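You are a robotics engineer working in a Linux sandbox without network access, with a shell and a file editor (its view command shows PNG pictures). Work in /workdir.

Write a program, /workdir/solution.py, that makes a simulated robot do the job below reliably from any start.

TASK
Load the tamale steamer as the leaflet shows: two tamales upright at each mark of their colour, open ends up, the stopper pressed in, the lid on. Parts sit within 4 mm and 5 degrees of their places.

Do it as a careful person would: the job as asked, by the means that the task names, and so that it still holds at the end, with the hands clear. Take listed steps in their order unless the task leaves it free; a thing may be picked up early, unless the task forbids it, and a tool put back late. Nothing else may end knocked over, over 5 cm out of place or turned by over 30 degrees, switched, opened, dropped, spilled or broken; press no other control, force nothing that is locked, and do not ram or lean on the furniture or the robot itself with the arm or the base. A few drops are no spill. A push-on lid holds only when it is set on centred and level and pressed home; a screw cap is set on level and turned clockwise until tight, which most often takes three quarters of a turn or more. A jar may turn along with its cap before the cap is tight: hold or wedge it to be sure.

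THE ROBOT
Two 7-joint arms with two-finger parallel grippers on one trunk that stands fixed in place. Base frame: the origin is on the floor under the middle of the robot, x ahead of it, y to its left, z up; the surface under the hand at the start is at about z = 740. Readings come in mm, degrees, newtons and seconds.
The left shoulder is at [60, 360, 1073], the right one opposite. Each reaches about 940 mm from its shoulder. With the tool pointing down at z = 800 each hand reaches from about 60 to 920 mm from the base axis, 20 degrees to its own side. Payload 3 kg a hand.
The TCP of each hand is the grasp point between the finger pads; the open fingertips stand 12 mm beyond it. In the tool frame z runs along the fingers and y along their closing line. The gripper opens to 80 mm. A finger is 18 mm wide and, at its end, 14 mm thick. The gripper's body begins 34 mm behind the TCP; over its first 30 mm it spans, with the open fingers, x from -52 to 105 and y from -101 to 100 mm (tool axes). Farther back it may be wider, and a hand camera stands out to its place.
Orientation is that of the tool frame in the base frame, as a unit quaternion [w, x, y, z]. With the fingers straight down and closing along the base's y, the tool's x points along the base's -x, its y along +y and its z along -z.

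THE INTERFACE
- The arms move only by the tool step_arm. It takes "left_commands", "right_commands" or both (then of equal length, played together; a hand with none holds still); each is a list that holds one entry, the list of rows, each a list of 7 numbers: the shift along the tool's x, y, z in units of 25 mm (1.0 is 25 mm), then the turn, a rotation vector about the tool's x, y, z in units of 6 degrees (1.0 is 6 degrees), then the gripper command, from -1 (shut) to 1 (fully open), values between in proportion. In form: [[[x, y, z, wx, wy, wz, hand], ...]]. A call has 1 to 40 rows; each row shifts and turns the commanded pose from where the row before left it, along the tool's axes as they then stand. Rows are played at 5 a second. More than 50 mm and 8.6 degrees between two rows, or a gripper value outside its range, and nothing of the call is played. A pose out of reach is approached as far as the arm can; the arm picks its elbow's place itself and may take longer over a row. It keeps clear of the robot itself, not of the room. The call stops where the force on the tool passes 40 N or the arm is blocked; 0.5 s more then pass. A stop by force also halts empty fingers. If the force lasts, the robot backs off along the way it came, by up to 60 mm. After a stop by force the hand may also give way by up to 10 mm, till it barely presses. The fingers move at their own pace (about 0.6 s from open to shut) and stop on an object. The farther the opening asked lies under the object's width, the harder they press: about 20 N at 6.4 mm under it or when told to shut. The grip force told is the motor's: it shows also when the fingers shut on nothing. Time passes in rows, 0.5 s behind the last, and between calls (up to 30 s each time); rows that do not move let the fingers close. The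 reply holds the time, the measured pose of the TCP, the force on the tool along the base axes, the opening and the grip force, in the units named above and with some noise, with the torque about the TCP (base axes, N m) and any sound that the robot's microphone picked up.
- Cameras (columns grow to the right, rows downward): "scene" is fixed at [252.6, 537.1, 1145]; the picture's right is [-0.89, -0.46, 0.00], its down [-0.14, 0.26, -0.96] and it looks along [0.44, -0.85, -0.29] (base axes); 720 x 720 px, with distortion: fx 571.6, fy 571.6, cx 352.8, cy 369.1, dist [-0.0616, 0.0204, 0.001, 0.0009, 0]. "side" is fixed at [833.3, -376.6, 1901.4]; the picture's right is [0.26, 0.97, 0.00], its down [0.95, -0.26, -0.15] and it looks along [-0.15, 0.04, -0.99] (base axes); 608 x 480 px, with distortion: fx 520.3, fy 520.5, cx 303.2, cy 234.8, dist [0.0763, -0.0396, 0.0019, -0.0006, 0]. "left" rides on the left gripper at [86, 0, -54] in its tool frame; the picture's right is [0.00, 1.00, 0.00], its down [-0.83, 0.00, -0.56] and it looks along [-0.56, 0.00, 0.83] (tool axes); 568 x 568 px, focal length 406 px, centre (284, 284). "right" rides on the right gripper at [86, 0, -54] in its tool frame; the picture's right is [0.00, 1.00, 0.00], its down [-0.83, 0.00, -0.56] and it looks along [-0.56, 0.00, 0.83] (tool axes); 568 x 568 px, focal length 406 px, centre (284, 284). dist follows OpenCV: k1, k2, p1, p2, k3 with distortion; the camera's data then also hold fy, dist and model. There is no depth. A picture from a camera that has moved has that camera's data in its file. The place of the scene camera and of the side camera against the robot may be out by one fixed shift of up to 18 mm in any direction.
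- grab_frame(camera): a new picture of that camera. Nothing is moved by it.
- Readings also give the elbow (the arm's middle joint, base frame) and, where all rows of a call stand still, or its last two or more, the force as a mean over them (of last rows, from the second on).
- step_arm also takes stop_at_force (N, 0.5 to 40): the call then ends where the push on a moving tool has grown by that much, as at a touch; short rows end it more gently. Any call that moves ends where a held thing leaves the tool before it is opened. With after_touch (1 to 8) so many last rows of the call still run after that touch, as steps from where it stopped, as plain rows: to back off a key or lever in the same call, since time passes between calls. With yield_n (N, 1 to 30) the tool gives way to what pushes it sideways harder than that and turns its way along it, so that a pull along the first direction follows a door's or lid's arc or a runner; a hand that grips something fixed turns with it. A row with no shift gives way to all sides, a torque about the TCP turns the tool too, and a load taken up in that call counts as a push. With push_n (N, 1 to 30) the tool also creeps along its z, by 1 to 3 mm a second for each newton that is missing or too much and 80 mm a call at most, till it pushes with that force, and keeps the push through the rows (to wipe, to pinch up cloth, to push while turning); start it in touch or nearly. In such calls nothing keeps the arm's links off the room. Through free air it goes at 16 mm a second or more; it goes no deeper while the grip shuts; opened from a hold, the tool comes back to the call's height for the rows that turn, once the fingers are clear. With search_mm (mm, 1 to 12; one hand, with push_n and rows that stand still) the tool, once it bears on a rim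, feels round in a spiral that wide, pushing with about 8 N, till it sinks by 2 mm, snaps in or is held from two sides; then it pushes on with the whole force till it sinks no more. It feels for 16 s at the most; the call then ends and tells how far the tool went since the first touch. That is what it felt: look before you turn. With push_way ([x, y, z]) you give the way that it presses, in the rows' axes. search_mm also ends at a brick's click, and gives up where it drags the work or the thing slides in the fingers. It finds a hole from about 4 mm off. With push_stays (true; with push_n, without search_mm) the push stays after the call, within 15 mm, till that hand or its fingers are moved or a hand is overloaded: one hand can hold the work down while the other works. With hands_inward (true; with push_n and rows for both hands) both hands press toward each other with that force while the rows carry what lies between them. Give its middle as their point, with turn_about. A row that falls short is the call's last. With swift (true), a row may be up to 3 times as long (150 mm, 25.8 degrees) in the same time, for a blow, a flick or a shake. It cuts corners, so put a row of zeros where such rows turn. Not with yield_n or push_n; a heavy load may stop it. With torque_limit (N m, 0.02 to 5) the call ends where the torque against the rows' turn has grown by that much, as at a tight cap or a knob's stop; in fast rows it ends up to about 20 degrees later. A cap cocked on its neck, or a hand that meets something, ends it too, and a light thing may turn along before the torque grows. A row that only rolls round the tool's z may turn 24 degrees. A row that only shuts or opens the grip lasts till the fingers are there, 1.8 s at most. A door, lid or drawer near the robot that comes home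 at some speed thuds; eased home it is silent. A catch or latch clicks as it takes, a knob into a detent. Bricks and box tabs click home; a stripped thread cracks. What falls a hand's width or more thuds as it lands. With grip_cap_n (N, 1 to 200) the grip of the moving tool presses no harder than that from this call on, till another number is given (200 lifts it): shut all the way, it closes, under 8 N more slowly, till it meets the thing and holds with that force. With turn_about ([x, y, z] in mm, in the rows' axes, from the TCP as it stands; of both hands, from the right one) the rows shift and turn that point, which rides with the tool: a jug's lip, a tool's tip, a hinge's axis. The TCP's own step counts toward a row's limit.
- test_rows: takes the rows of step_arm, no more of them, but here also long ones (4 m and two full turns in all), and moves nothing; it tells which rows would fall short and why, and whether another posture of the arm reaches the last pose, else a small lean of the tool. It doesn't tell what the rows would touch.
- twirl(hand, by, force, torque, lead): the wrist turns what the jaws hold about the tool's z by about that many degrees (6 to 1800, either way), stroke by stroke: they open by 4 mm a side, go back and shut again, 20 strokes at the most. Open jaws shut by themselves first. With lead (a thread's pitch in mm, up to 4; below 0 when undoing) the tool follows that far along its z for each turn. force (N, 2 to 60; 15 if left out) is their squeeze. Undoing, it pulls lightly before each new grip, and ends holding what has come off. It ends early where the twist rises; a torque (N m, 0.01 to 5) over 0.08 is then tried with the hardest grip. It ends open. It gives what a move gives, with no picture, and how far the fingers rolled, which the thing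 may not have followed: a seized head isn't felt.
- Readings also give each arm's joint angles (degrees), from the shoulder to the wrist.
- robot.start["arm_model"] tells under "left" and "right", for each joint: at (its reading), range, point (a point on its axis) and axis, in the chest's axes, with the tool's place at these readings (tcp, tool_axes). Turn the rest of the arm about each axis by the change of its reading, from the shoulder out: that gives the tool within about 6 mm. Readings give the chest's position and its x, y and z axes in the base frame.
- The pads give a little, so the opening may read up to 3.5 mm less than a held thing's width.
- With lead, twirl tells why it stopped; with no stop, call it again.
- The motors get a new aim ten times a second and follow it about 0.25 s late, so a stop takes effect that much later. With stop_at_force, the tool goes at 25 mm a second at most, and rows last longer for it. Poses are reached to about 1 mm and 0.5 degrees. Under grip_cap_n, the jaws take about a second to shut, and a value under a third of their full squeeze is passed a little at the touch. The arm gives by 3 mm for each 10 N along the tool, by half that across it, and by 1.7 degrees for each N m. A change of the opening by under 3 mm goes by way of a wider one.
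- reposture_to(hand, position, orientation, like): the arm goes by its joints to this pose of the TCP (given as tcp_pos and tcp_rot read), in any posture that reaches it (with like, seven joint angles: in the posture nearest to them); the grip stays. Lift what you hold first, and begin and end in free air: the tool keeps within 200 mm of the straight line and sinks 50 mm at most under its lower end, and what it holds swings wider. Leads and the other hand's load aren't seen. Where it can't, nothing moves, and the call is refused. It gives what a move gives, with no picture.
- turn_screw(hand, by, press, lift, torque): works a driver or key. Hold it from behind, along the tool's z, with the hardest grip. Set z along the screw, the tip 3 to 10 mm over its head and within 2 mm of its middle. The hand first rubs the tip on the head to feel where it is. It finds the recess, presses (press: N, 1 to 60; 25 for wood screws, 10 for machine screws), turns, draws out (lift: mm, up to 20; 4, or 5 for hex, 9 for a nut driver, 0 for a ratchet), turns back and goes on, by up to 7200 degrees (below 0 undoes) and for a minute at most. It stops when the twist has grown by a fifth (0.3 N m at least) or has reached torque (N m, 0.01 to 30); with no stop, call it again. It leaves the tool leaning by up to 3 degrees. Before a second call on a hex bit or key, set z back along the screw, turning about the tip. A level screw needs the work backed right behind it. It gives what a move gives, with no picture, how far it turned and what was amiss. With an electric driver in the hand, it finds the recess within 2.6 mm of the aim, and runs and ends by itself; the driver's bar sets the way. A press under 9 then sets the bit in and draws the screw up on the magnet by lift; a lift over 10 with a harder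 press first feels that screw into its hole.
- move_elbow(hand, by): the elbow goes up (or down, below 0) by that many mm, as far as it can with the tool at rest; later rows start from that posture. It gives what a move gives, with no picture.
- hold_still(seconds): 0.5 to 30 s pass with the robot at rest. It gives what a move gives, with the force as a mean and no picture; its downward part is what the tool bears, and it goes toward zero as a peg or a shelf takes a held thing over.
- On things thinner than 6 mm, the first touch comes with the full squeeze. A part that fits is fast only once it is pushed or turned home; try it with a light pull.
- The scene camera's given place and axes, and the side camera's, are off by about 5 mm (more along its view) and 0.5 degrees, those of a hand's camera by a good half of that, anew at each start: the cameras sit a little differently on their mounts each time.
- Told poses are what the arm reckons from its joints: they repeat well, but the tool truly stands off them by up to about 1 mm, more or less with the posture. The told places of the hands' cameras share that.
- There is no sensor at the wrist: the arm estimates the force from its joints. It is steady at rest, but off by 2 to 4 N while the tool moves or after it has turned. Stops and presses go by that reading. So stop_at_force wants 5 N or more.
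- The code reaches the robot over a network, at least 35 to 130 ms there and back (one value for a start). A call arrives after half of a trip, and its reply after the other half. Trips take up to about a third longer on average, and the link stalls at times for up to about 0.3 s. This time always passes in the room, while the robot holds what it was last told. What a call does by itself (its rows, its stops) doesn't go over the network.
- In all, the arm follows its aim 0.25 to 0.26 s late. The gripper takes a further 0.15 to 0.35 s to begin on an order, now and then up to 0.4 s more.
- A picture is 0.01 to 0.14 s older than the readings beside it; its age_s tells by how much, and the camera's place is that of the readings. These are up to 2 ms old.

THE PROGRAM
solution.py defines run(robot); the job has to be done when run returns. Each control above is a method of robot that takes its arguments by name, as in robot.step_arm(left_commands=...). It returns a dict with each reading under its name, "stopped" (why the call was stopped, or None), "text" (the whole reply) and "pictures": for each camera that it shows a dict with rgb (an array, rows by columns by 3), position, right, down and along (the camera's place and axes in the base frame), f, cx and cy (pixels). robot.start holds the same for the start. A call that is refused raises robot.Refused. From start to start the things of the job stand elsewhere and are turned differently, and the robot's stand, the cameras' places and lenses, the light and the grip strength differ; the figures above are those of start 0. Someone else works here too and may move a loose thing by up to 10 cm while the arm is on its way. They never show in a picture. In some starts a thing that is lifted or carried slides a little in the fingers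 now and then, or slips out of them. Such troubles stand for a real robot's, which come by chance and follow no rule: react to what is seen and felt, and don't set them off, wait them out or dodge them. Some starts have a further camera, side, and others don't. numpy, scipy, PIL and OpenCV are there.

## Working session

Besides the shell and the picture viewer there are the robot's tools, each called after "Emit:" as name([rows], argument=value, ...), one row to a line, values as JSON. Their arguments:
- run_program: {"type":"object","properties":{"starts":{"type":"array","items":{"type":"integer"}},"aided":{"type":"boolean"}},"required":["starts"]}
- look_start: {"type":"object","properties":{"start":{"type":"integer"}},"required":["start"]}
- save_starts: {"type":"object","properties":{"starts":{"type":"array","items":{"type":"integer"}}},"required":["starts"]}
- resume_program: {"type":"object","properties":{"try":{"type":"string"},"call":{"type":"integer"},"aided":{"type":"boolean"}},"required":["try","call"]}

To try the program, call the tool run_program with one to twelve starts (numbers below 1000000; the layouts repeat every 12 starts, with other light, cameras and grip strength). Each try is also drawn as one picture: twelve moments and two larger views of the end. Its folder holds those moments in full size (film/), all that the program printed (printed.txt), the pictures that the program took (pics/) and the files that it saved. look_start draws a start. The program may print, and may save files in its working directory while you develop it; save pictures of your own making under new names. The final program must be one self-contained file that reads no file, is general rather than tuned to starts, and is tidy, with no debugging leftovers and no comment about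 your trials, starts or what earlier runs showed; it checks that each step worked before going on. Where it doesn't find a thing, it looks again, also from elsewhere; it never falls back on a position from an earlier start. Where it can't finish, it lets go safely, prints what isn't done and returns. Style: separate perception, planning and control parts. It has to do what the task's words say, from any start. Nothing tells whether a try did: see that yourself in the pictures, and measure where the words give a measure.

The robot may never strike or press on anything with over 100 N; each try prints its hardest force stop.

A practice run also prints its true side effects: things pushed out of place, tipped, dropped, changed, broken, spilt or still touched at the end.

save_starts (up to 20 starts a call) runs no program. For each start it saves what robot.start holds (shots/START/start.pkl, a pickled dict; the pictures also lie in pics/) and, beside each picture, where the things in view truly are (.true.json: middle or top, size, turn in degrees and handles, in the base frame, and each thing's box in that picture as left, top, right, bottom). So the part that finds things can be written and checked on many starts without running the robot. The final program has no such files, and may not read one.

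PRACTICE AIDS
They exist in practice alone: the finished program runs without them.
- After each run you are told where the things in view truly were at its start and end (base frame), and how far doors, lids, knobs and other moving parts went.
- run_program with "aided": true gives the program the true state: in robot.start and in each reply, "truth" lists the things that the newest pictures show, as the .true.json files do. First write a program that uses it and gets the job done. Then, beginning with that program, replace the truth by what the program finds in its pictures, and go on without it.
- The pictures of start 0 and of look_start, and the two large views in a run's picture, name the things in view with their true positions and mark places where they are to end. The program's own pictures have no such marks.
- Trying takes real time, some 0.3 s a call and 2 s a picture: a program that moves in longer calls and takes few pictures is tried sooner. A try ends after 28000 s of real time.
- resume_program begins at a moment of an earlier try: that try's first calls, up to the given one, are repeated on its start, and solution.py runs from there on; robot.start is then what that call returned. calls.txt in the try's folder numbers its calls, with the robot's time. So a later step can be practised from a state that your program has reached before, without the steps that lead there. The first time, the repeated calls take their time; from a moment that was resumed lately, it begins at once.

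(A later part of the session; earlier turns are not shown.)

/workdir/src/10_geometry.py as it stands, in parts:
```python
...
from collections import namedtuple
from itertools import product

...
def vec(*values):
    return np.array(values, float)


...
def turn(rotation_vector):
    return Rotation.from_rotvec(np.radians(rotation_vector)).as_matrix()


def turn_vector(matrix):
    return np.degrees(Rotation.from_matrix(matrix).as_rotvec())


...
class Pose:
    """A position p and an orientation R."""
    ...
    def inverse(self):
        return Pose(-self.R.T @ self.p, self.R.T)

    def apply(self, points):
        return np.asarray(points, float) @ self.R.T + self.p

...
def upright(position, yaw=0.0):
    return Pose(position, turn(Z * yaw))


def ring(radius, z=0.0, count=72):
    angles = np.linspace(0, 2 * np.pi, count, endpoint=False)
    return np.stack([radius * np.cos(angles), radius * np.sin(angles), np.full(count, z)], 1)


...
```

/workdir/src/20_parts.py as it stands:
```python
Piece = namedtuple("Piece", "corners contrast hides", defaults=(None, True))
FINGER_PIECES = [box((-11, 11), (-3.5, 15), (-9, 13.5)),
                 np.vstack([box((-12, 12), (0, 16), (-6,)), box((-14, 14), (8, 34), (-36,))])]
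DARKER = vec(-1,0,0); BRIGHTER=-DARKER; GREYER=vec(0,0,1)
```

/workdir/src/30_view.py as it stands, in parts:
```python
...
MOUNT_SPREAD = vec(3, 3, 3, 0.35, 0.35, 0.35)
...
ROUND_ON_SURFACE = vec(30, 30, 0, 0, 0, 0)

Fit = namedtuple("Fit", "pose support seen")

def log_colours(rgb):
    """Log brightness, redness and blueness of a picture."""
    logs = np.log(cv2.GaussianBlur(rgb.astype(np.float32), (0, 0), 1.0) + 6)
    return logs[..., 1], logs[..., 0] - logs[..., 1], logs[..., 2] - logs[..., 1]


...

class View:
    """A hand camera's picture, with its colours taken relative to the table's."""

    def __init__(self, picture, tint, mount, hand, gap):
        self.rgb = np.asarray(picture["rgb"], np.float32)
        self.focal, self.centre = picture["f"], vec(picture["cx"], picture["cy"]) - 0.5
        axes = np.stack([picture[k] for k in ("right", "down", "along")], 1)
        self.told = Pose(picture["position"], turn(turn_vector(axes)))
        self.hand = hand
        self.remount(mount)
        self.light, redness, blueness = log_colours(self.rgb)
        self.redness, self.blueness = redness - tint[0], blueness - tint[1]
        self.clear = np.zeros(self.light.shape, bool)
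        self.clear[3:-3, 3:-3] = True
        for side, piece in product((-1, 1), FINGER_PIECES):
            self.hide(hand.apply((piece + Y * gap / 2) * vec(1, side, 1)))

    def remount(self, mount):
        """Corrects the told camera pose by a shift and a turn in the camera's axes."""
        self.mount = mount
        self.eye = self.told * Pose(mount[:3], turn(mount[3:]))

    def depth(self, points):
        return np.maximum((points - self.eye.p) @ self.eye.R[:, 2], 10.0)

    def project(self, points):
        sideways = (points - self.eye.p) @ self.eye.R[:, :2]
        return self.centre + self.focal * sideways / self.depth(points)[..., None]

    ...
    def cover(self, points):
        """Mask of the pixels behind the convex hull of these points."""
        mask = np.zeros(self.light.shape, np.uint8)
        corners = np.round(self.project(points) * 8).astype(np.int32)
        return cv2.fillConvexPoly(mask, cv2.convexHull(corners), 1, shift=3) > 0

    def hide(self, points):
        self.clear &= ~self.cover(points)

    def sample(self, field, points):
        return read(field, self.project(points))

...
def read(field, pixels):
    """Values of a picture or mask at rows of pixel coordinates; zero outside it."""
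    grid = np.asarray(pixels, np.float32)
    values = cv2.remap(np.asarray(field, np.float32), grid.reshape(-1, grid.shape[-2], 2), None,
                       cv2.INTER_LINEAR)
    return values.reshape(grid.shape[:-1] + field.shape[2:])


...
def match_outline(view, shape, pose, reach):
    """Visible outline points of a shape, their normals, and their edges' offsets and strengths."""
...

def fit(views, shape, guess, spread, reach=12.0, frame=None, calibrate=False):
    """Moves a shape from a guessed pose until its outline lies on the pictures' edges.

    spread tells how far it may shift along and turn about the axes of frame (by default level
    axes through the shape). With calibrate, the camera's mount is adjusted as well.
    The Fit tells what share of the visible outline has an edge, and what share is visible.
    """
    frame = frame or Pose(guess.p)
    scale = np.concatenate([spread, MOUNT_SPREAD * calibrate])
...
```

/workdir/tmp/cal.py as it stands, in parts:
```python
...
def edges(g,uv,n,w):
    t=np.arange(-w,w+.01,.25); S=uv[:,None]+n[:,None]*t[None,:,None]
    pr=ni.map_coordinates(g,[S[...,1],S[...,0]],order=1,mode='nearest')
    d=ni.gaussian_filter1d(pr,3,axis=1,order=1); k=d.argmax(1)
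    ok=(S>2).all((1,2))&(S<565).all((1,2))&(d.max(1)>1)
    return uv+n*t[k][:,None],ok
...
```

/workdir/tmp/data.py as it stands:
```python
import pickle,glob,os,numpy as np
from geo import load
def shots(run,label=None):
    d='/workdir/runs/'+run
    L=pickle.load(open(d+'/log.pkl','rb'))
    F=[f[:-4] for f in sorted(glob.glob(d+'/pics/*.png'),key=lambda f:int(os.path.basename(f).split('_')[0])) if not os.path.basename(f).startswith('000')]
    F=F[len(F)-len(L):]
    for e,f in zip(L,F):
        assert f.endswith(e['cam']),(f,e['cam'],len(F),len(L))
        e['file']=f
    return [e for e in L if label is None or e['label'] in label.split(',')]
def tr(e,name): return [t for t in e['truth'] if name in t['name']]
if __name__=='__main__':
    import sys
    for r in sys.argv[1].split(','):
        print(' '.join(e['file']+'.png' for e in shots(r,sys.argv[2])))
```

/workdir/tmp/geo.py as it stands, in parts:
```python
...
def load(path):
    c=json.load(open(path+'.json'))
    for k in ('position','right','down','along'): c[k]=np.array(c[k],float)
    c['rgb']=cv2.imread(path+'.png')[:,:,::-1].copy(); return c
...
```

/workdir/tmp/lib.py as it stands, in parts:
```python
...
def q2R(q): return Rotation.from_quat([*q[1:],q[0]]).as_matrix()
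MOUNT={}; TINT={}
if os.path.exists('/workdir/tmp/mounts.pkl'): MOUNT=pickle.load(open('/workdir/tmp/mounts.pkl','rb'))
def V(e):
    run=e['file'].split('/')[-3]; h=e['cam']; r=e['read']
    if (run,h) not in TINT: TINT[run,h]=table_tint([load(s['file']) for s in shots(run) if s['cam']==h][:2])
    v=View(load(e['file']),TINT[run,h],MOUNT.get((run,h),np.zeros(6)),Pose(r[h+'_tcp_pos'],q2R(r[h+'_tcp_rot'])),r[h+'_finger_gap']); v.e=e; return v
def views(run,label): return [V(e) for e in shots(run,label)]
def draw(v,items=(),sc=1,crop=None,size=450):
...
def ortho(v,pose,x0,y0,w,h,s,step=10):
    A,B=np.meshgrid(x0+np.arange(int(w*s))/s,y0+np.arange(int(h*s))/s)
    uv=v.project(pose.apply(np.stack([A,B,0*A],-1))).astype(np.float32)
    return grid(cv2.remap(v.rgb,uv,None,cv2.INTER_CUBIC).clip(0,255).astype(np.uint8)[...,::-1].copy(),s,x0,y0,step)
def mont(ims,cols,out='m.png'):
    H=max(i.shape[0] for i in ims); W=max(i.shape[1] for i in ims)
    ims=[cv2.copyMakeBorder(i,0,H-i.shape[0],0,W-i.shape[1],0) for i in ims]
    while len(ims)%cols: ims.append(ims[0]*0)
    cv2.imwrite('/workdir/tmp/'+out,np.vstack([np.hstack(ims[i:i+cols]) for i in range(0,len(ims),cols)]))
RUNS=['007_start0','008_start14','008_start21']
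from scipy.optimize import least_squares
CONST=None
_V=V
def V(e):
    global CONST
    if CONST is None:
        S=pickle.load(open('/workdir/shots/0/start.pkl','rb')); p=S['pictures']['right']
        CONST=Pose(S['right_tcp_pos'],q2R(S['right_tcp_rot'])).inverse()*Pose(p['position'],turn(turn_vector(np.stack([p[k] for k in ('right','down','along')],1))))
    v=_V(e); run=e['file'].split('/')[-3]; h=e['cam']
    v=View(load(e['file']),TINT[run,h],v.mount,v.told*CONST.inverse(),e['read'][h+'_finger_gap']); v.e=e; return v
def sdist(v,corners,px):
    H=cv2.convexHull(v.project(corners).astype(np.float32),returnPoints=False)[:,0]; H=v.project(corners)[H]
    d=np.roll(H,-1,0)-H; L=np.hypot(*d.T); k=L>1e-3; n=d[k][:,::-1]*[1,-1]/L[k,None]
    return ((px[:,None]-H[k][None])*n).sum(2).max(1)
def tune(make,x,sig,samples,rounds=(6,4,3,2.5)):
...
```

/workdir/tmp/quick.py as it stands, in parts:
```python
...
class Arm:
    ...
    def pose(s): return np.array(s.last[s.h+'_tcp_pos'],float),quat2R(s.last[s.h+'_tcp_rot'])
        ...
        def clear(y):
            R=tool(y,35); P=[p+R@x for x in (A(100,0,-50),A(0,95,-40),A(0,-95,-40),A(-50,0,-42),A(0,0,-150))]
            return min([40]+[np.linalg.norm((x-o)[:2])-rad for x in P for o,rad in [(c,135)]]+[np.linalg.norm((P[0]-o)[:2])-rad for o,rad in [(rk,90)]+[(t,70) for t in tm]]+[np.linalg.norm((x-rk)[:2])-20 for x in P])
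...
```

View /workdir/tmp/m.png

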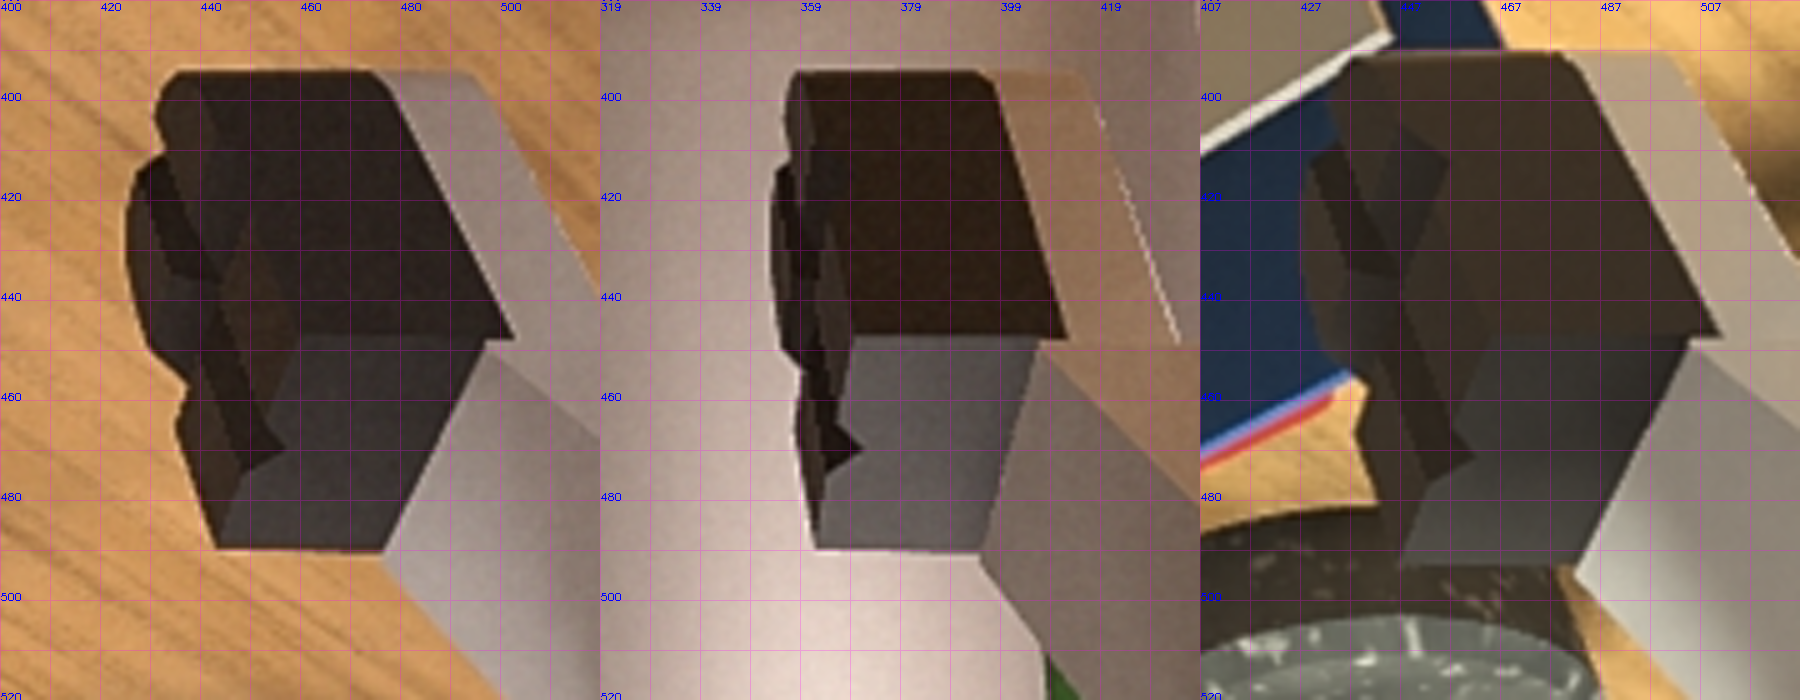

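```bash
cd /workdir/tmp && cat > b.py <<'EOF'
from lib import *
def rel(r,h,p):
    c=Pose(r[h+'_tcp_pos'],q2R(r[h+'_tcp_rot'])).inverse()*Pose(p['position'],turn(turn_vector(np.stack([p[k] for k in ('right','down','along')],1))))
    N=np.array([[0,-.826,-.5636],[1,0,0],[0,-.5636,.826]])
    return np.r_[c.p,turn_vector(c.R@N.T)]
for run in RUNS:
    for h in ('right','left'):
        A=np.array([rel(e['read'],h,json.load(open(e['file']+'.json'))) for e in shots(run) if e['cam']==h]); print(run,h,np.median(A,0),A.std(0),np.ptp(A,axis=0))
for s in (0,1,2,24,25):
    S=pickle.load(open(f'../shots/{s}/start.pkl','rb')); print(s,rel(S,'right',S['pictures']['right']),rel(S,'left',S['pictures']['left']))
print(shots(run)[5]['read'], open(shots(run)[5]['file']+'.json').read())
EOF
python3 b.py
```

```text
007_start0 right [ 85.84   0.26 -53.2    0.01   0.03  -0.  ] [0.28 0.4  0.17 0.07 0.06 0.04] [1.37 1.65 0.99 0.37 0.26 0.22]
007_start0 left [ 86.56   0.76 -54.37  -0.04   0.08   0.08] [0.58 0.25 0.48 0.04 0.06 0.06] [2.04 0.8  1.6  0.16 0.2  0.19]
008_start14 right [ 85.79  -0.31 -53.12   0.02   0.12   0.  ] [0.45 0.27 0.23 0.05 0.04 0.04] [2.08 1.4  1.26 0.24 0.15 0.18]
008_start14 left [ 85.25   0.48 -53.9    0.03   0.08  -0.03] [0.38 0.62 0.24 0.05 0.04 0.04] [1.18 1.86 1.   0.17 0.15 0.17]
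008_start21 right [ 86.79   0.2  -53.19  -0.     0.07  -0.01] [0.39 0.27 0.24 0.05 0.04 0.05] [1.95 1.21 1.07 0.22 0.15 0.17]
008_start21 left [ 86.84  -0.6  -54.33  -0.04   0.11   0.01] [0.35 0.85 0.3  0.03 0.05 0.03] [1.21 2.44 1.08 0.1  0.18 0.11]
0 [ 85.9    0.5  -53.1   -0.02  -0.01  -0.03] [ 85.7    1.   -54.3   -0.01   0.02  -0.02]
1 [ 86.29   0.61 -53.47   0.06   0.21  -0.14] [ 86.4    1.3  -54.3    0.04   0.17  -0.12]
2 [ 85.7    0.4  -53.1    0.01   0.09  -0.04] [ 85.51   1.   -54.16  -0.05   0.04   0.  ]
24 [ 85.9    0.8  -53.1   -0.03   0.02   0.02] [ 87.7    1.48 -53.12  -0.08   0.03   0.09]
25 [ 85.4    0.16 -53.1   -0.02   0.1   -0.04] [ 85.1    0.2  -54.1    0.     0.11  -0.  ]
{'left_tcp_pos': [399.5, 249.3, 1100.1], 'left_tcp_rot': [0.001, 0.002, 1.0, 0.001], 'left_ft_force': [-2.0, 1.7, -0.3], 'left_mean force': [-2.09, 1.93, -0.43], 'left_wrist_torque': [-0.07, -0.25, 0.14], 'left_finger_gap': 79.9, 'left_finger_force': 0.0, 'left_joint angles': [26.4, -36.0, -7.3, 148.2, -4.8, 67.6, 22.1], 'left_elbow': [-42.0, 421.8, 1376.9], 'right_tcp_pos': [740.5, -240.4, 1020.6], 'right_tcp_rot': [0.001, 0.002, 1.0, 0.002], 'right_ft_force': [0.5, 1.5, 0.4], 'right_mean force': [0.51, 1.42, 0.59], 'right_wrist_torque': [-0.04, 0.02, 0.06], 'right_finger_gap': 79.9, 'right_finger_force': 0.1, 'right_joint angles': [-7.8, 29.3, 22.1, 87.2, -11.4, 65.6, 16.6], 'right_elbow': [283.0, -359.0, 1311.1]} {"position": [653.5, -240.4, 1073.6], "right": [0.0032, 1.0, 0.0045], "down": [0.8256, -0.0051, 0.5643], "along": [0.5643, 0.0019, -0.8256], "f": 406.1, "cx": 284.0, "cy": 284.0, "age_s": 0.022}
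```

```bash
cd /workdir/tmp && cat > b.py <<'EOF'
from lib import *
N=np.array([[0,-.826,-.5636],[1,0,0],[0,-.5636,.826]])
for run in RUNS:
  for var in 'AB':
    W=views(run,'potrough,cal,pot_rack,pot_wide,pot_narrow,tam_done'); c=tr(W[0].e,'pot')[0]['centre']; D=[]
    for v in W:
        q=np.array(v.e['read']['right_tcp_pos'])+v.told.R@N.T@vec(86,0,-54); D.append(v.told.p-q)
        if var=='B': v.told=Pose(q,v.told.R)
        v.remount(np.zeros(6))
    S=[Piece(ring(97.2,900),DARKER,False),Piece(ring(97.2,744),BRIGHTER,False)]
    f=fit(W[:5],S,upright(vec(c[0]+15,c[1]+4,0)),ROUND_ON_SURFACE,24,calibrate=True)
    for v in W: v.remount(W[0].mount)
    print(run,var,f.pose.p[:2],W[0].mount,[(fit([v],S[:1],f.pose,ROUND_ON_SURFACE,6).pose.p-f.pose.p)[:2].round(1).tolist() for v in W[:8]])
  print('   cam-tcp',np.round(D[:9],1).tolist())
EOF
python3 b.py
```

```text
007_start0 A [ 765.71 -289.  ] [ 2.82  3.29 -0.31  0.13  0.15  0.62] [[-0.1, 0.1], [-0.0, -0.0], [0.0, -0.0], [-0.1, 0.0], [0.0, 0.0], [0.7, 0.1], [0.7, -0.2], [0.8, 0.1]]
007_start0 B [ 765.37 -289.52] [2.29 2.67 0.25 0.15 0.29 0.44] [[0.1, -0.1], [0.1, 0.1], [-0.0, -0.1], [-0.0, 0.0], [-0.1, 0.0], [0.7, -0.0], [0.8, -0.3], [0.7, 0.5]]
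   cam-tcp [[0.0, 0.8, -0.8], [0.2, 0.6, -0.7], [0.2, 0.5, -1.0], [0.3, 0.3, -0.8], [0.8, 0.5, -1.2], [0.1, 0.6, -0.7], [-0.1, 0.5, -0.8], [0.2, 0.1, -0.9], [0.5, 0.4, -0.9]]
008_start14 A [ 765.22 -239.91] [ 0.25  2.68  0.13 -0.24 -0.03 -0.01] [[-0.0, -0.0], [0.1, -0.1], [-0.1, 0.0], [-0.0, 0.0], [0.0, 0.1], [1.7, 0.1], [1.8, 0.0], [1.4, -0.0]]
008_start14 B [ 764.74 -239.66] [-0.5   1.93  0.77 -0.23  0.18 -0.31] [[-0.0, -0.1], [-0.0, -0.0], [0.1, 0.2], [-0.0, -0.1], [0.0, 0.1], [1.4, -0.2], [1.3, -0.1], [1.3, 0.0]]
   cam-tcp [[0.0, -0.1, -0.9], [0.5, -0.0, -1.2], [0.1, -0.5, -0.9], [0.5, -0.4, -0.8], [0.8, -0.3, -1.1], [0.5, -0.0, -1.2], [0.7, -0.2, -0.9], [0.3, -0.3, -1.2]]
008_start21 A [ 764.16 -240.33] [ 1.59  1.38 -7.79  0.   -0.27  0.32] [[-0.1, -0.0], [0.1, 0.0], [0.0, -0.0], [-0.1, -0.0], [0.0, 0.1], [-0.4, 0.0], [-0.6, -0.1], [-0.4, 0.1]]
008_start21 B [ 764.77 -240.41] [ 0.76  0.71 -7.2   0.02 -0.04 -0.04] [[0.0, 0.0], [-0.1, -0.0], [0.1, 0.1], [-0.1, -0.0], [0.2, 0.0], [-0.3, 0.1], [-0.4, -0.1], [-0.3, -0.1]]
   cam-tcp [[-1.1, 0.2, -1.0], [-0.5, 0.4, -0.9], [-1.0, -0.0, -0.9], [-0.6, -0.2, -0.7], [-0.5, 0.1, -1.2], [-0.9, -0.0, -1.4], [-1.1, 0.1, -1.0], [-1.0, 0.3, -0.7]]
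```

```bash
cd /workdir/tmp && python3 - <<'EOF'
import re
s=open('../src/30_view.py').read()
s=s.replace('''    def __init__(self, picture, tint, mount, hand, gap):
        self.rgb = np.asarray(picture["rgb"], np.float32)
        self.focal, self.centre = picture["f"], vec(picture["cx"], picture["cy"]) - 0.5
        axes = np.stack([picture[k] for k in ("right", "down", "along")], 1)
        self.told = Pose(picture["position"], turn(turn_vector(axes)))
        self.hand = hand
        self.remount(mount)
        self.light, redness, blueness = log_colours(self.rgb)
        self.redness, self.blueness = redness - tint[0], blueness - tint[1]
        self.clear = np.zeros(self.light.shape, bool)
        self.clear[3:-3, 3:-3] = True
        for side, piece in product((-1, 1), FINGER_PIECES):
            self.hide(hand.apply((piece + Y * gap / 2) * vec(1, side, 1)))
''','''    def __init__(self, picture, camera, tcp, gap, hide_fingers=True):
        self.rgb = np.asarray(picture["rgb"], np.float32)
        self.focal, self.centre = picture["f"], vec(picture["cx"], picture["cy"]) - 0.5
        self.hand, self.gap = Pose(tcp, camera_pose(picture).R @ camera.on_hand.R.T), gap
        self.told = self.hand * camera.on_hand
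        self.remount(camera.mount)
        self.light, redness, blueness = log_colours(self.rgb)
        self.redness, self.blueness = redness - camera.tint[0], blueness - camera.tint[1]
        self.clear = np.zeros(self.light.shape, bool)
        self.clear[3:-3, 3:-3] = True
        for corners in FINGER_HULLS if hide_fingers else ():
            for finger in on_both_fingers(corners, gap):
                self.hide(self.hand.apply(finger))
''')
s=s.replace('''class View:''','''def camera_pose(picture):
    axes = np.stack([picture[key] for key in ("right", "down", "along")], 1)
    return Pose(picture["position"], turn(turn_vector(axes)))


class View:''')
s=s.replace('''Fit = namedtuple("Fit", "pose support seen")''','''Camera = namedtuple("Camera", "on_hand tint mount")
Fit = namedtuple("Fit", "pose support seen")''')
open('../src/30_view.py','w').write(s)
open('../src/20_parts.py','a').write('''FINGER_HULLS=FINGER_PIECES
def on_both_fingers(corners, gap):
    return [(corners + Y * gap / 2) * vec(1, side, 1) for side in (-1, 1)]
''')
s=open('lib.py').read()
a=s.index('CONST=None'); b=s.index('def sdist'); s=s[:a]+s[b:]
s=s.replace("v=View(load(e['file']),TINT[run,h],MOUNT.get((run,h),np.zeros(6)),Pose(r[h+'_tcp_pos'],q2R(r[h+'_tcp_rot'])),r[h+'_finger_gap'])","v=View(load(e['file']),Camera(CONST,TINT[run,h],MOUNT.get((run,h),np.zeros(6))),r[h+'_tcp_pos'],r[h+'_finger_gap'],hide)")
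s=s.replace("def V(e):","CONST=Pose([86,0,-54],turn(turn_vector(np.array([[0,-.826,-.5636],[1,0,0],[0,-.5636,.826]]))))\ndef V(e,hide=True):").replace("def views(run,label): return [V(e) for","def views(run,label,hide=True): return [V(e,hide) for")
open('lib.py','w').write(s)
EOF
cat > a.py <<'EOF'
from lib import *
for run in RUNS:
    W=views(run,'potrough,cal'); c=tr(W[0].e,'pot')[0]['centre']
    S=[Piece(ring(97.2,900),DARKER,False),Piece(ring(97.2,744),BRIGHTER,False)]
    f=fit(W,S,upright(vec(c[0]+15,c[1]+4,0)),ROUND_ON_SURFACE,24,calibrate=True); MOUNT[run,'right']=W[0].mount
def pads(x,v): return [Piece(c,DARKER,False) for c in on_both_fingers(x.reshape(-1,3),v.gap)]
W=[v for run in RUNS for v in views(run,'rack_hover,stopper_done,stopper_pre,stopper_hover',False)]
x=tune(pads,vec(9,0,12, 9,9.5,12, 9,9,-6, -9,8.5,-6, -9,0,-6, -8,0,11),1,[[[v],v.hand,np.zeros(6)] for v in W])
ims=[draw(v,[(pads(x,v)[:1],v.hand)],crop=1,size=300) for v in W[::3]]
for run in RUNS:
    print(run,MOUNT[run,'right'])
    for v in views(run,'survey,wide_rack',False):
        v.remount(np.zeros(6))
        f=fit([v],pads(x,v),v.hand,np.zeros(6),30,calibrate=True); print('  ',v.e['cam'],v.mount,round(f.support,2))
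        if v.e['cam']=='left': MOUNT[run,'left']=v.mount
pickle.dump(MOUNT,open('mounts.pkl','wb'))
mont(ims,5)
EOF
python3 a.py
```

```text
tuned [9.15, 0.24, 11.94, 8.55, 9.28, 12.18, 8.94, 9.28, -5.3, -9.44, 8.21, -6.62, -9.13, 0.03, -5.97, -8.4, 0.02, 10.34] med 0.54
007_start0 [2.29 2.67 0.25 0.15 0.29 0.44]
   left [-2.11 -1.19 -1.22 -0.08 -0.06 -0.  ] 0.76
   right [ 2.3   2.72 -0.73 -0.11  0.31  0.47] 0.7
   right [ 2.26  2.73 -0.75 -0.09  0.33  0.48] 0.71
   left [-2.08 -1.21 -1.22 -0.08 -0.07  0.01] 0.74
   left [-2.09 -1.17 -1.2  -0.08 -0.07 -0.02] 0.8
008_start14 [-0.5   1.94  0.78 -0.23  0.18 -0.31]
   left [-2.81  2.94  3.91 -0.11 -0.05  0.05] 0.76
   right [ 0.11  1.91  1.3  -0.12 -0.03 -0.04] 0.73
   right [ 0.13  1.94  1.33 -0.13 -0.03 -0.03] 0.74
   left [-2.73  2.89  3.9  -0.11 -0.07  0.07] 0.69
   left [-2.8   2.96  3.93 -0.11 -0.05  0.07] 0.74
008_start21 [ 0.76  0.72 -7.2   0.02 -0.04 -0.04]
   left [ 2.61  1.24  2.75 -0.02  0.11  0.04] 0.77
   right [ 0.7   0.53 -7.12 -0.13  0.03  0.04] 0.78
   right [ 0.71  0.57 -7.12 -0.12  0.02  0.03] 0.78
   left [ 2.71  1.22  2.73 -0.02  0.08  0.04] 0.72
   left [ 2.72  1.18  2.73 -0.04  0.07  0.03] 0.76
```

View /workdir/tmp/m.png

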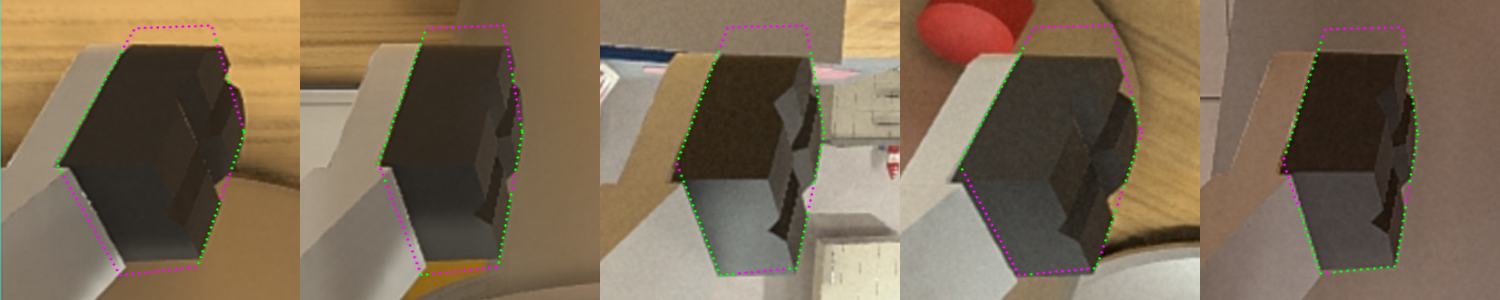

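```bash
cd /workdir/tmp && python3 - <<'EOF'
s=open('../src/30_view.py').read()
a=s.index('def fit(views')
s=s[:a]+'''def outline_equations(view, shape, pose, pivot, reach):
    """How each outline point moves with the shape's pose and with the mount, and its edge."""
    points, normals, offsets, strengths, total = match_outline(view, shape, pose, reach)
    outward = np.sum(normals * (view.project(points) - view.centre), 1, keepdims=True)
    gain = np.hstack([normals * view.focal, -outward]) @ view.eye.R.T / view.depth(points)[:, None]
    slopes = [sign * part @ frame.R for sign, frame in ((1, pivot), (-1, view.eye))
              for part in (gain, np.radians(np.cross(points - frame.p, gain)))]
    return np.hstack(slopes), offsets, strengths, np.array([total])


def fit(views, shape, guess, spread, reach=12.0, frame=None, calibrate=False):
    """Moves a shape from a guessed pose until its outline lies on the pictures' edges.

    spread tells how far it may shift along and turn about the axes of frame (by default level
    axes through the shape). With calibrate, the camera's mount is adjusted as well, so that it
    suits both the shape and the finger pads.
    The Fit tells what share of the visible outline has an edge, and what share is visible.
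    """
    frame = frame or Pose(guess.p)
    scale = np.concatenate([spread, MOUNT_SPREAD * calibrate])
    state = np.concatenate([np.zeros(6), views[0].mount / MOUNT_SPREAD * calibrate])
    pose = guess
    for width in np.maximum(reach * vec(1, 1, 0.7, 0.5, 0.3, 0.2, 0), 2.5):
        pivot = Pose(frame.apply(state[:3] * scale[:3]), frame.R)
        blocks = [outline_equations(view, shape, pose, pivot, width) for view in views]
        for view in views if calibrate else ():
            pads = [Piece(pad, DARKER) for pad in on_both_fingers(PAD, view.gap)]
            blocks.append(outline_equations(view.unmasked(), pads, view.hand, pivot, width))
            blocks[-1][0][:, :6] = 0
        slopes, offsets, strengths, totals = map(np.concatenate, zip(*blocks))
        slopes, step = slopes * scale, np.zeros(12)
        for tolerance in width * vec(0.8, 0.5, 0.4, 0.3, 0.3):
            misfit = (offsets - slopes @ step) / tolerance
            weighted = slopes.T * np.minimum(strengths / 0.05, 1) / (1 + misfit ** 2) ** 2 / width
            step = np.linalg.solve(weighted @ slopes + np.eye(12), weighted @ offsets - state)
        state += step
        change = state * scale
        pose = frame * Pose(change[:3], turn(change[3:6])) * frame.inverse() * guess
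        for view in views if calibrate else ():
            view.remount(change[6:])
    on_edge = (abs(offsets - slopes @ step) < 1.5) * np.clip(strengths / 0.02 - 0.5, 0, 1)
    return Fit(pose, on_edge.sum() / max(len(on_edge), 20), len(on_edge) / max(totals.sum(), 1))


'''
s=s.replace("def __init__(self, picture, camera, tcp, gap, hide_fingers=True):","def __init__(self, picture, camera, tcp, gap):").replace("FINGER_HULLS if hide_fingers else ():","FINGER_HULLS:")
s=s.replace('''    def sample(self''','''    def unmasked(self):
        """The same view with nothing hidden."""
        other = copy(self)
        other.clear = np.ones_like(self.clear)
        return other

    def sample(self''')
s=s.replace("self.clear &= ~self.cover(points)","self.clear = self.clear & ~self.cover(points)")
open('../src/30_view.py','w').write(s)
s=open('../src/10_geometry.py').read().replace("from itertools","from copy import copy\nfrom itertools"); open('../src/10_geometry.py','w').write(s)
s=open('lib.py').read().replace(",r[h+'_finger_gap'],hide)",",r[h+'_finger_gap'])"); open('lib.py','w').write(s)
EOF
cat > a.py <<'EOF'
from lib import *
import lib
lib.PAD=vec(7.5,.3,10, 7.5,9.3,10, 8.94, 9.28, -5.3, -9.44, 8.21, -6.62, -9.13, 0.03, -5.97, -8.4, 0.02, 10.34).reshape(-1,3)
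def pads(x,v): return [Piece(c,DARKER,False) for c in on_both_fingers(x.reshape(-1,3),v.gap)]
def pot(x,v): return [Piece(ring(x[0],900),DARKER,False),Piece(ring(x[1],744),BRIGHTER,False)]
xp=vec(97.2,97.2); POT={}
for it in range(3):
  W=[v.unmasked() for run in RUNS for v in views(run,'rack_hover,stopper_done,stopper_hover')]
  lib.PAD=tune(pads,lib.PAD.ravel(),.5,[[[v],v.hand,np.zeros(6)] for v in W],(4,2.5)).reshape(-1,3); SS=[]
  for run in RUNS:
    W=views(run,'potrough,cal'); c=tr(W[0].e,'pot')[0]['centre']
    f=fit(W,pot(xp,0),upright(vec(c[0]+18,c[1],0)),vec(30,30,2,0,0,0),8,calibrate=True); MOUNT[run,'right']=W[0].mount; print(run,f.pose.p,W[0].mount,f.support); SS.append([W,f.pose,np.zeros(6)]); POT[run]=f.pose.p
  xp=tune(pot,xp,1,SS,(2.5,))
for run in RUNS:
    for v in views(run,'survey')[:2]:
        v.remount(np.zeros(6)); f=fit([v],[],v.hand,np.zeros(6),30,calibrate=True); print('  ',v.e['cam'],v.mount,round(f.support,2))
        if v.e['cam']=='left': MOUNT[run,'left']=v.mount
MOUNT['pot']=POT
pickle.dump(MOUNT,open('mounts.pkl','wb'))
EOF
python3 a.py
```

```text
tuned [7.14, -0.18, 9.78, 7.58, 9.8, 9.63, 8.95, 9.25, -5.25, -9.51, 8.2, -6.71, -9.15, 0.05, -5.96, -8.42, -0.0, 10.39] med 0.59
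007_start0 [ 765.36 -289.52    1.26] [ 2.54  3.16 -0.77  0.1   0.22  0.54] 0.812197418078723
008_start14 [ 764.74 -239.67   -0.69] [-0.16  1.93  1.32 -0.14  0.08 -0.12] 0.8107308243295095
008_start21 [ 764.78 -240.41    0.01] [ 1.07  0.85 -7.2   0.05 -0.13  0.1 ] 0.8368443896707506
tuned [97.19, 97.42] med 0.18
tuned [7.02, -0.39, 9.8, 7.68, 9.77, 9.49, 8.93, 9.23, -5.48, -9.14, 8.14, -6.45, -9.19, 0.04, -6.07, -8.45, -0.01, 10.38] med 0.25
007_start0 [ 765.37 -289.51    1.22] [ 2.56  3.2  -0.74  0.11  0.21  0.55] 0.8234937691914703
008_start14 [ 764.73 -239.67   -0.76] [-0.14  1.98  1.38 -0.12  0.07 -0.1 ] 0.8267365441841704
008_start21 [ 764.78 -240.41   -0.02] [ 1.05  0.89 -7.17  0.06 -0.12  0.1 ] 0.8492334859358132
tuned [97.18, 97.43] med 0.17
tuned [6.96, -0.43, 9.84, 7.74, 9.73, 9.42, 8.92, 9.19, -5.51, -8.97, 8.08, -6.5, -9.2, 0.03, -6.08, -8.5, -0.01, 10.37] med 0.23
007_start0 [ 765.37 -289.51    1.21] [ 2.56  3.23 -0.71  0.12  0.21  0.55] 0.8254261065934955
008_start14 [ 764.73 -239.67   -0.77] [-0.13  2.01  1.41 -0.12  0.07 -0.09] 0.827671605322473
008_start21 [ 764.78 -240.41   -0.04] [ 1.05  0.91 -7.14  0.06 -0.12  0.1 ] 0.8473944248605714
tuned [97.17, 97.42] med 0.18
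   left [-2.21 -0.92 -1.16  0.01 -0.02 -0.  ] 0.94
   right [ 2.37  2.95 -0.63 -0.03  0.28  0.48] 0.85
   left [-2.93  3.25  3.99  0.    0.01  0.07] 0.92
   right [-0.02  2.07  1.43 -0.08  0.01 -0.1 ] 0.89
   left [2.63 1.41 2.88 0.   0.12 0.05] 0.86
   right [ 0.54  0.68 -7.03 -0.05  0.08 -0.02] 0.95
```

```bash
cd /workdir/tmp && cat > a.py <<'EOF'
from lib import *
XZ=np.stack([X,-Z,Y],1)
def side(run,l,name,i,w,h,s):
    v=views(run,l)[i]; t=max(tr(v.e,name),key=lambda t:t['centre'][2]); print(t); return ortho(v,Pose(t['centre'],XZ),-w//2,-h//2,w,h,s)
a=side(RUNS[0],'tam_insp','tamale',0,60,120,5); b=side(RUNS[0],'tam_insp','tamale',1,60,120,5)
L=[]
for i in (0,4):
    v=views(RUNS[0],'tam_lying')[i]; t=min(tr(v.e,'tamale'),key=lambda t:t['centre'][0]); print(t)
    L.append(ortho(v,upright(t['centre'],t['yaw']+180),-30,-60,60,120,5))
v=views(RUNS[2],'stopper_own')[0]; L.append(ortho(v,Pose(tr(v.e,'stopper')[0]['centre'],np.stack([Y,-Z,X],1)),-30,-30,60,75,8))
r1=np.hstack([a,b]+L)
r2=np.hstack([side(RUNS[2],'narrow_insp','narrow',0,200,100,4),side(RUNS[0],'lid_insp','lid',0,220,100,4)])
r3=np.hstack([draw(v,sc=.74) for v in views(RUNS[0],'lid_far,lid_hover')+views(RUNS[0],'lid_own')[2:]])
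cv2.imwrite('m.png',np.vstack([r1,r2,r3]))
EOF
python3 a.py
```

```text
{'name': 'banana leaf tamale', 'centre': [541.0, -150.0, 972.0], 'size': [41.0, 32.0, 104.0], 'yaw': 0.0, 'tilt': 1, 'foot_top_z': [920.0, 1024.0]}
{'name': 'corn husk tamale', 'centre': [540.0, -150.0, 972.0], 'size': [41.0, 31.0, 104.0], 'yaw': 0.0, 'tilt': 0, 'foot_top_z': [920.0, 1024.0]}
{'name': 'banana leaf tamale', 'centre': [500.0, -170.0, 756.0], 'size': [41.0, 32.0, 104.0], 'yaw': -65.0, 'tilt': 90, 'foot_top_z': [740.0, 772.0]}
{'name': 'corn husk tamale', 'centre': [503.0, -169.0, 756.0], 'size': [41.0, 31.0, 104.0], 'yaw': -65.0, 'tilt': 90, 'foot_top_z': [740.0, 771.0]}
{'name': 'narrow divider', 'centre': [539.0, -150.0, 984.0], 'size': [185.0, 2.0, 80.0], 'yaw': 180.0, 'tilt': 0, 'foot_top_z': [944.0, 1024.0]}
{'name': 'steamer lid', 'centre': [542.0, -149.0, 1000.0], 'size': [205.0, 205.0, 52.0], 'yaw': -173.0, 'tilt': 5, 'foot_top_z': [963.0, 1038.0]}
```

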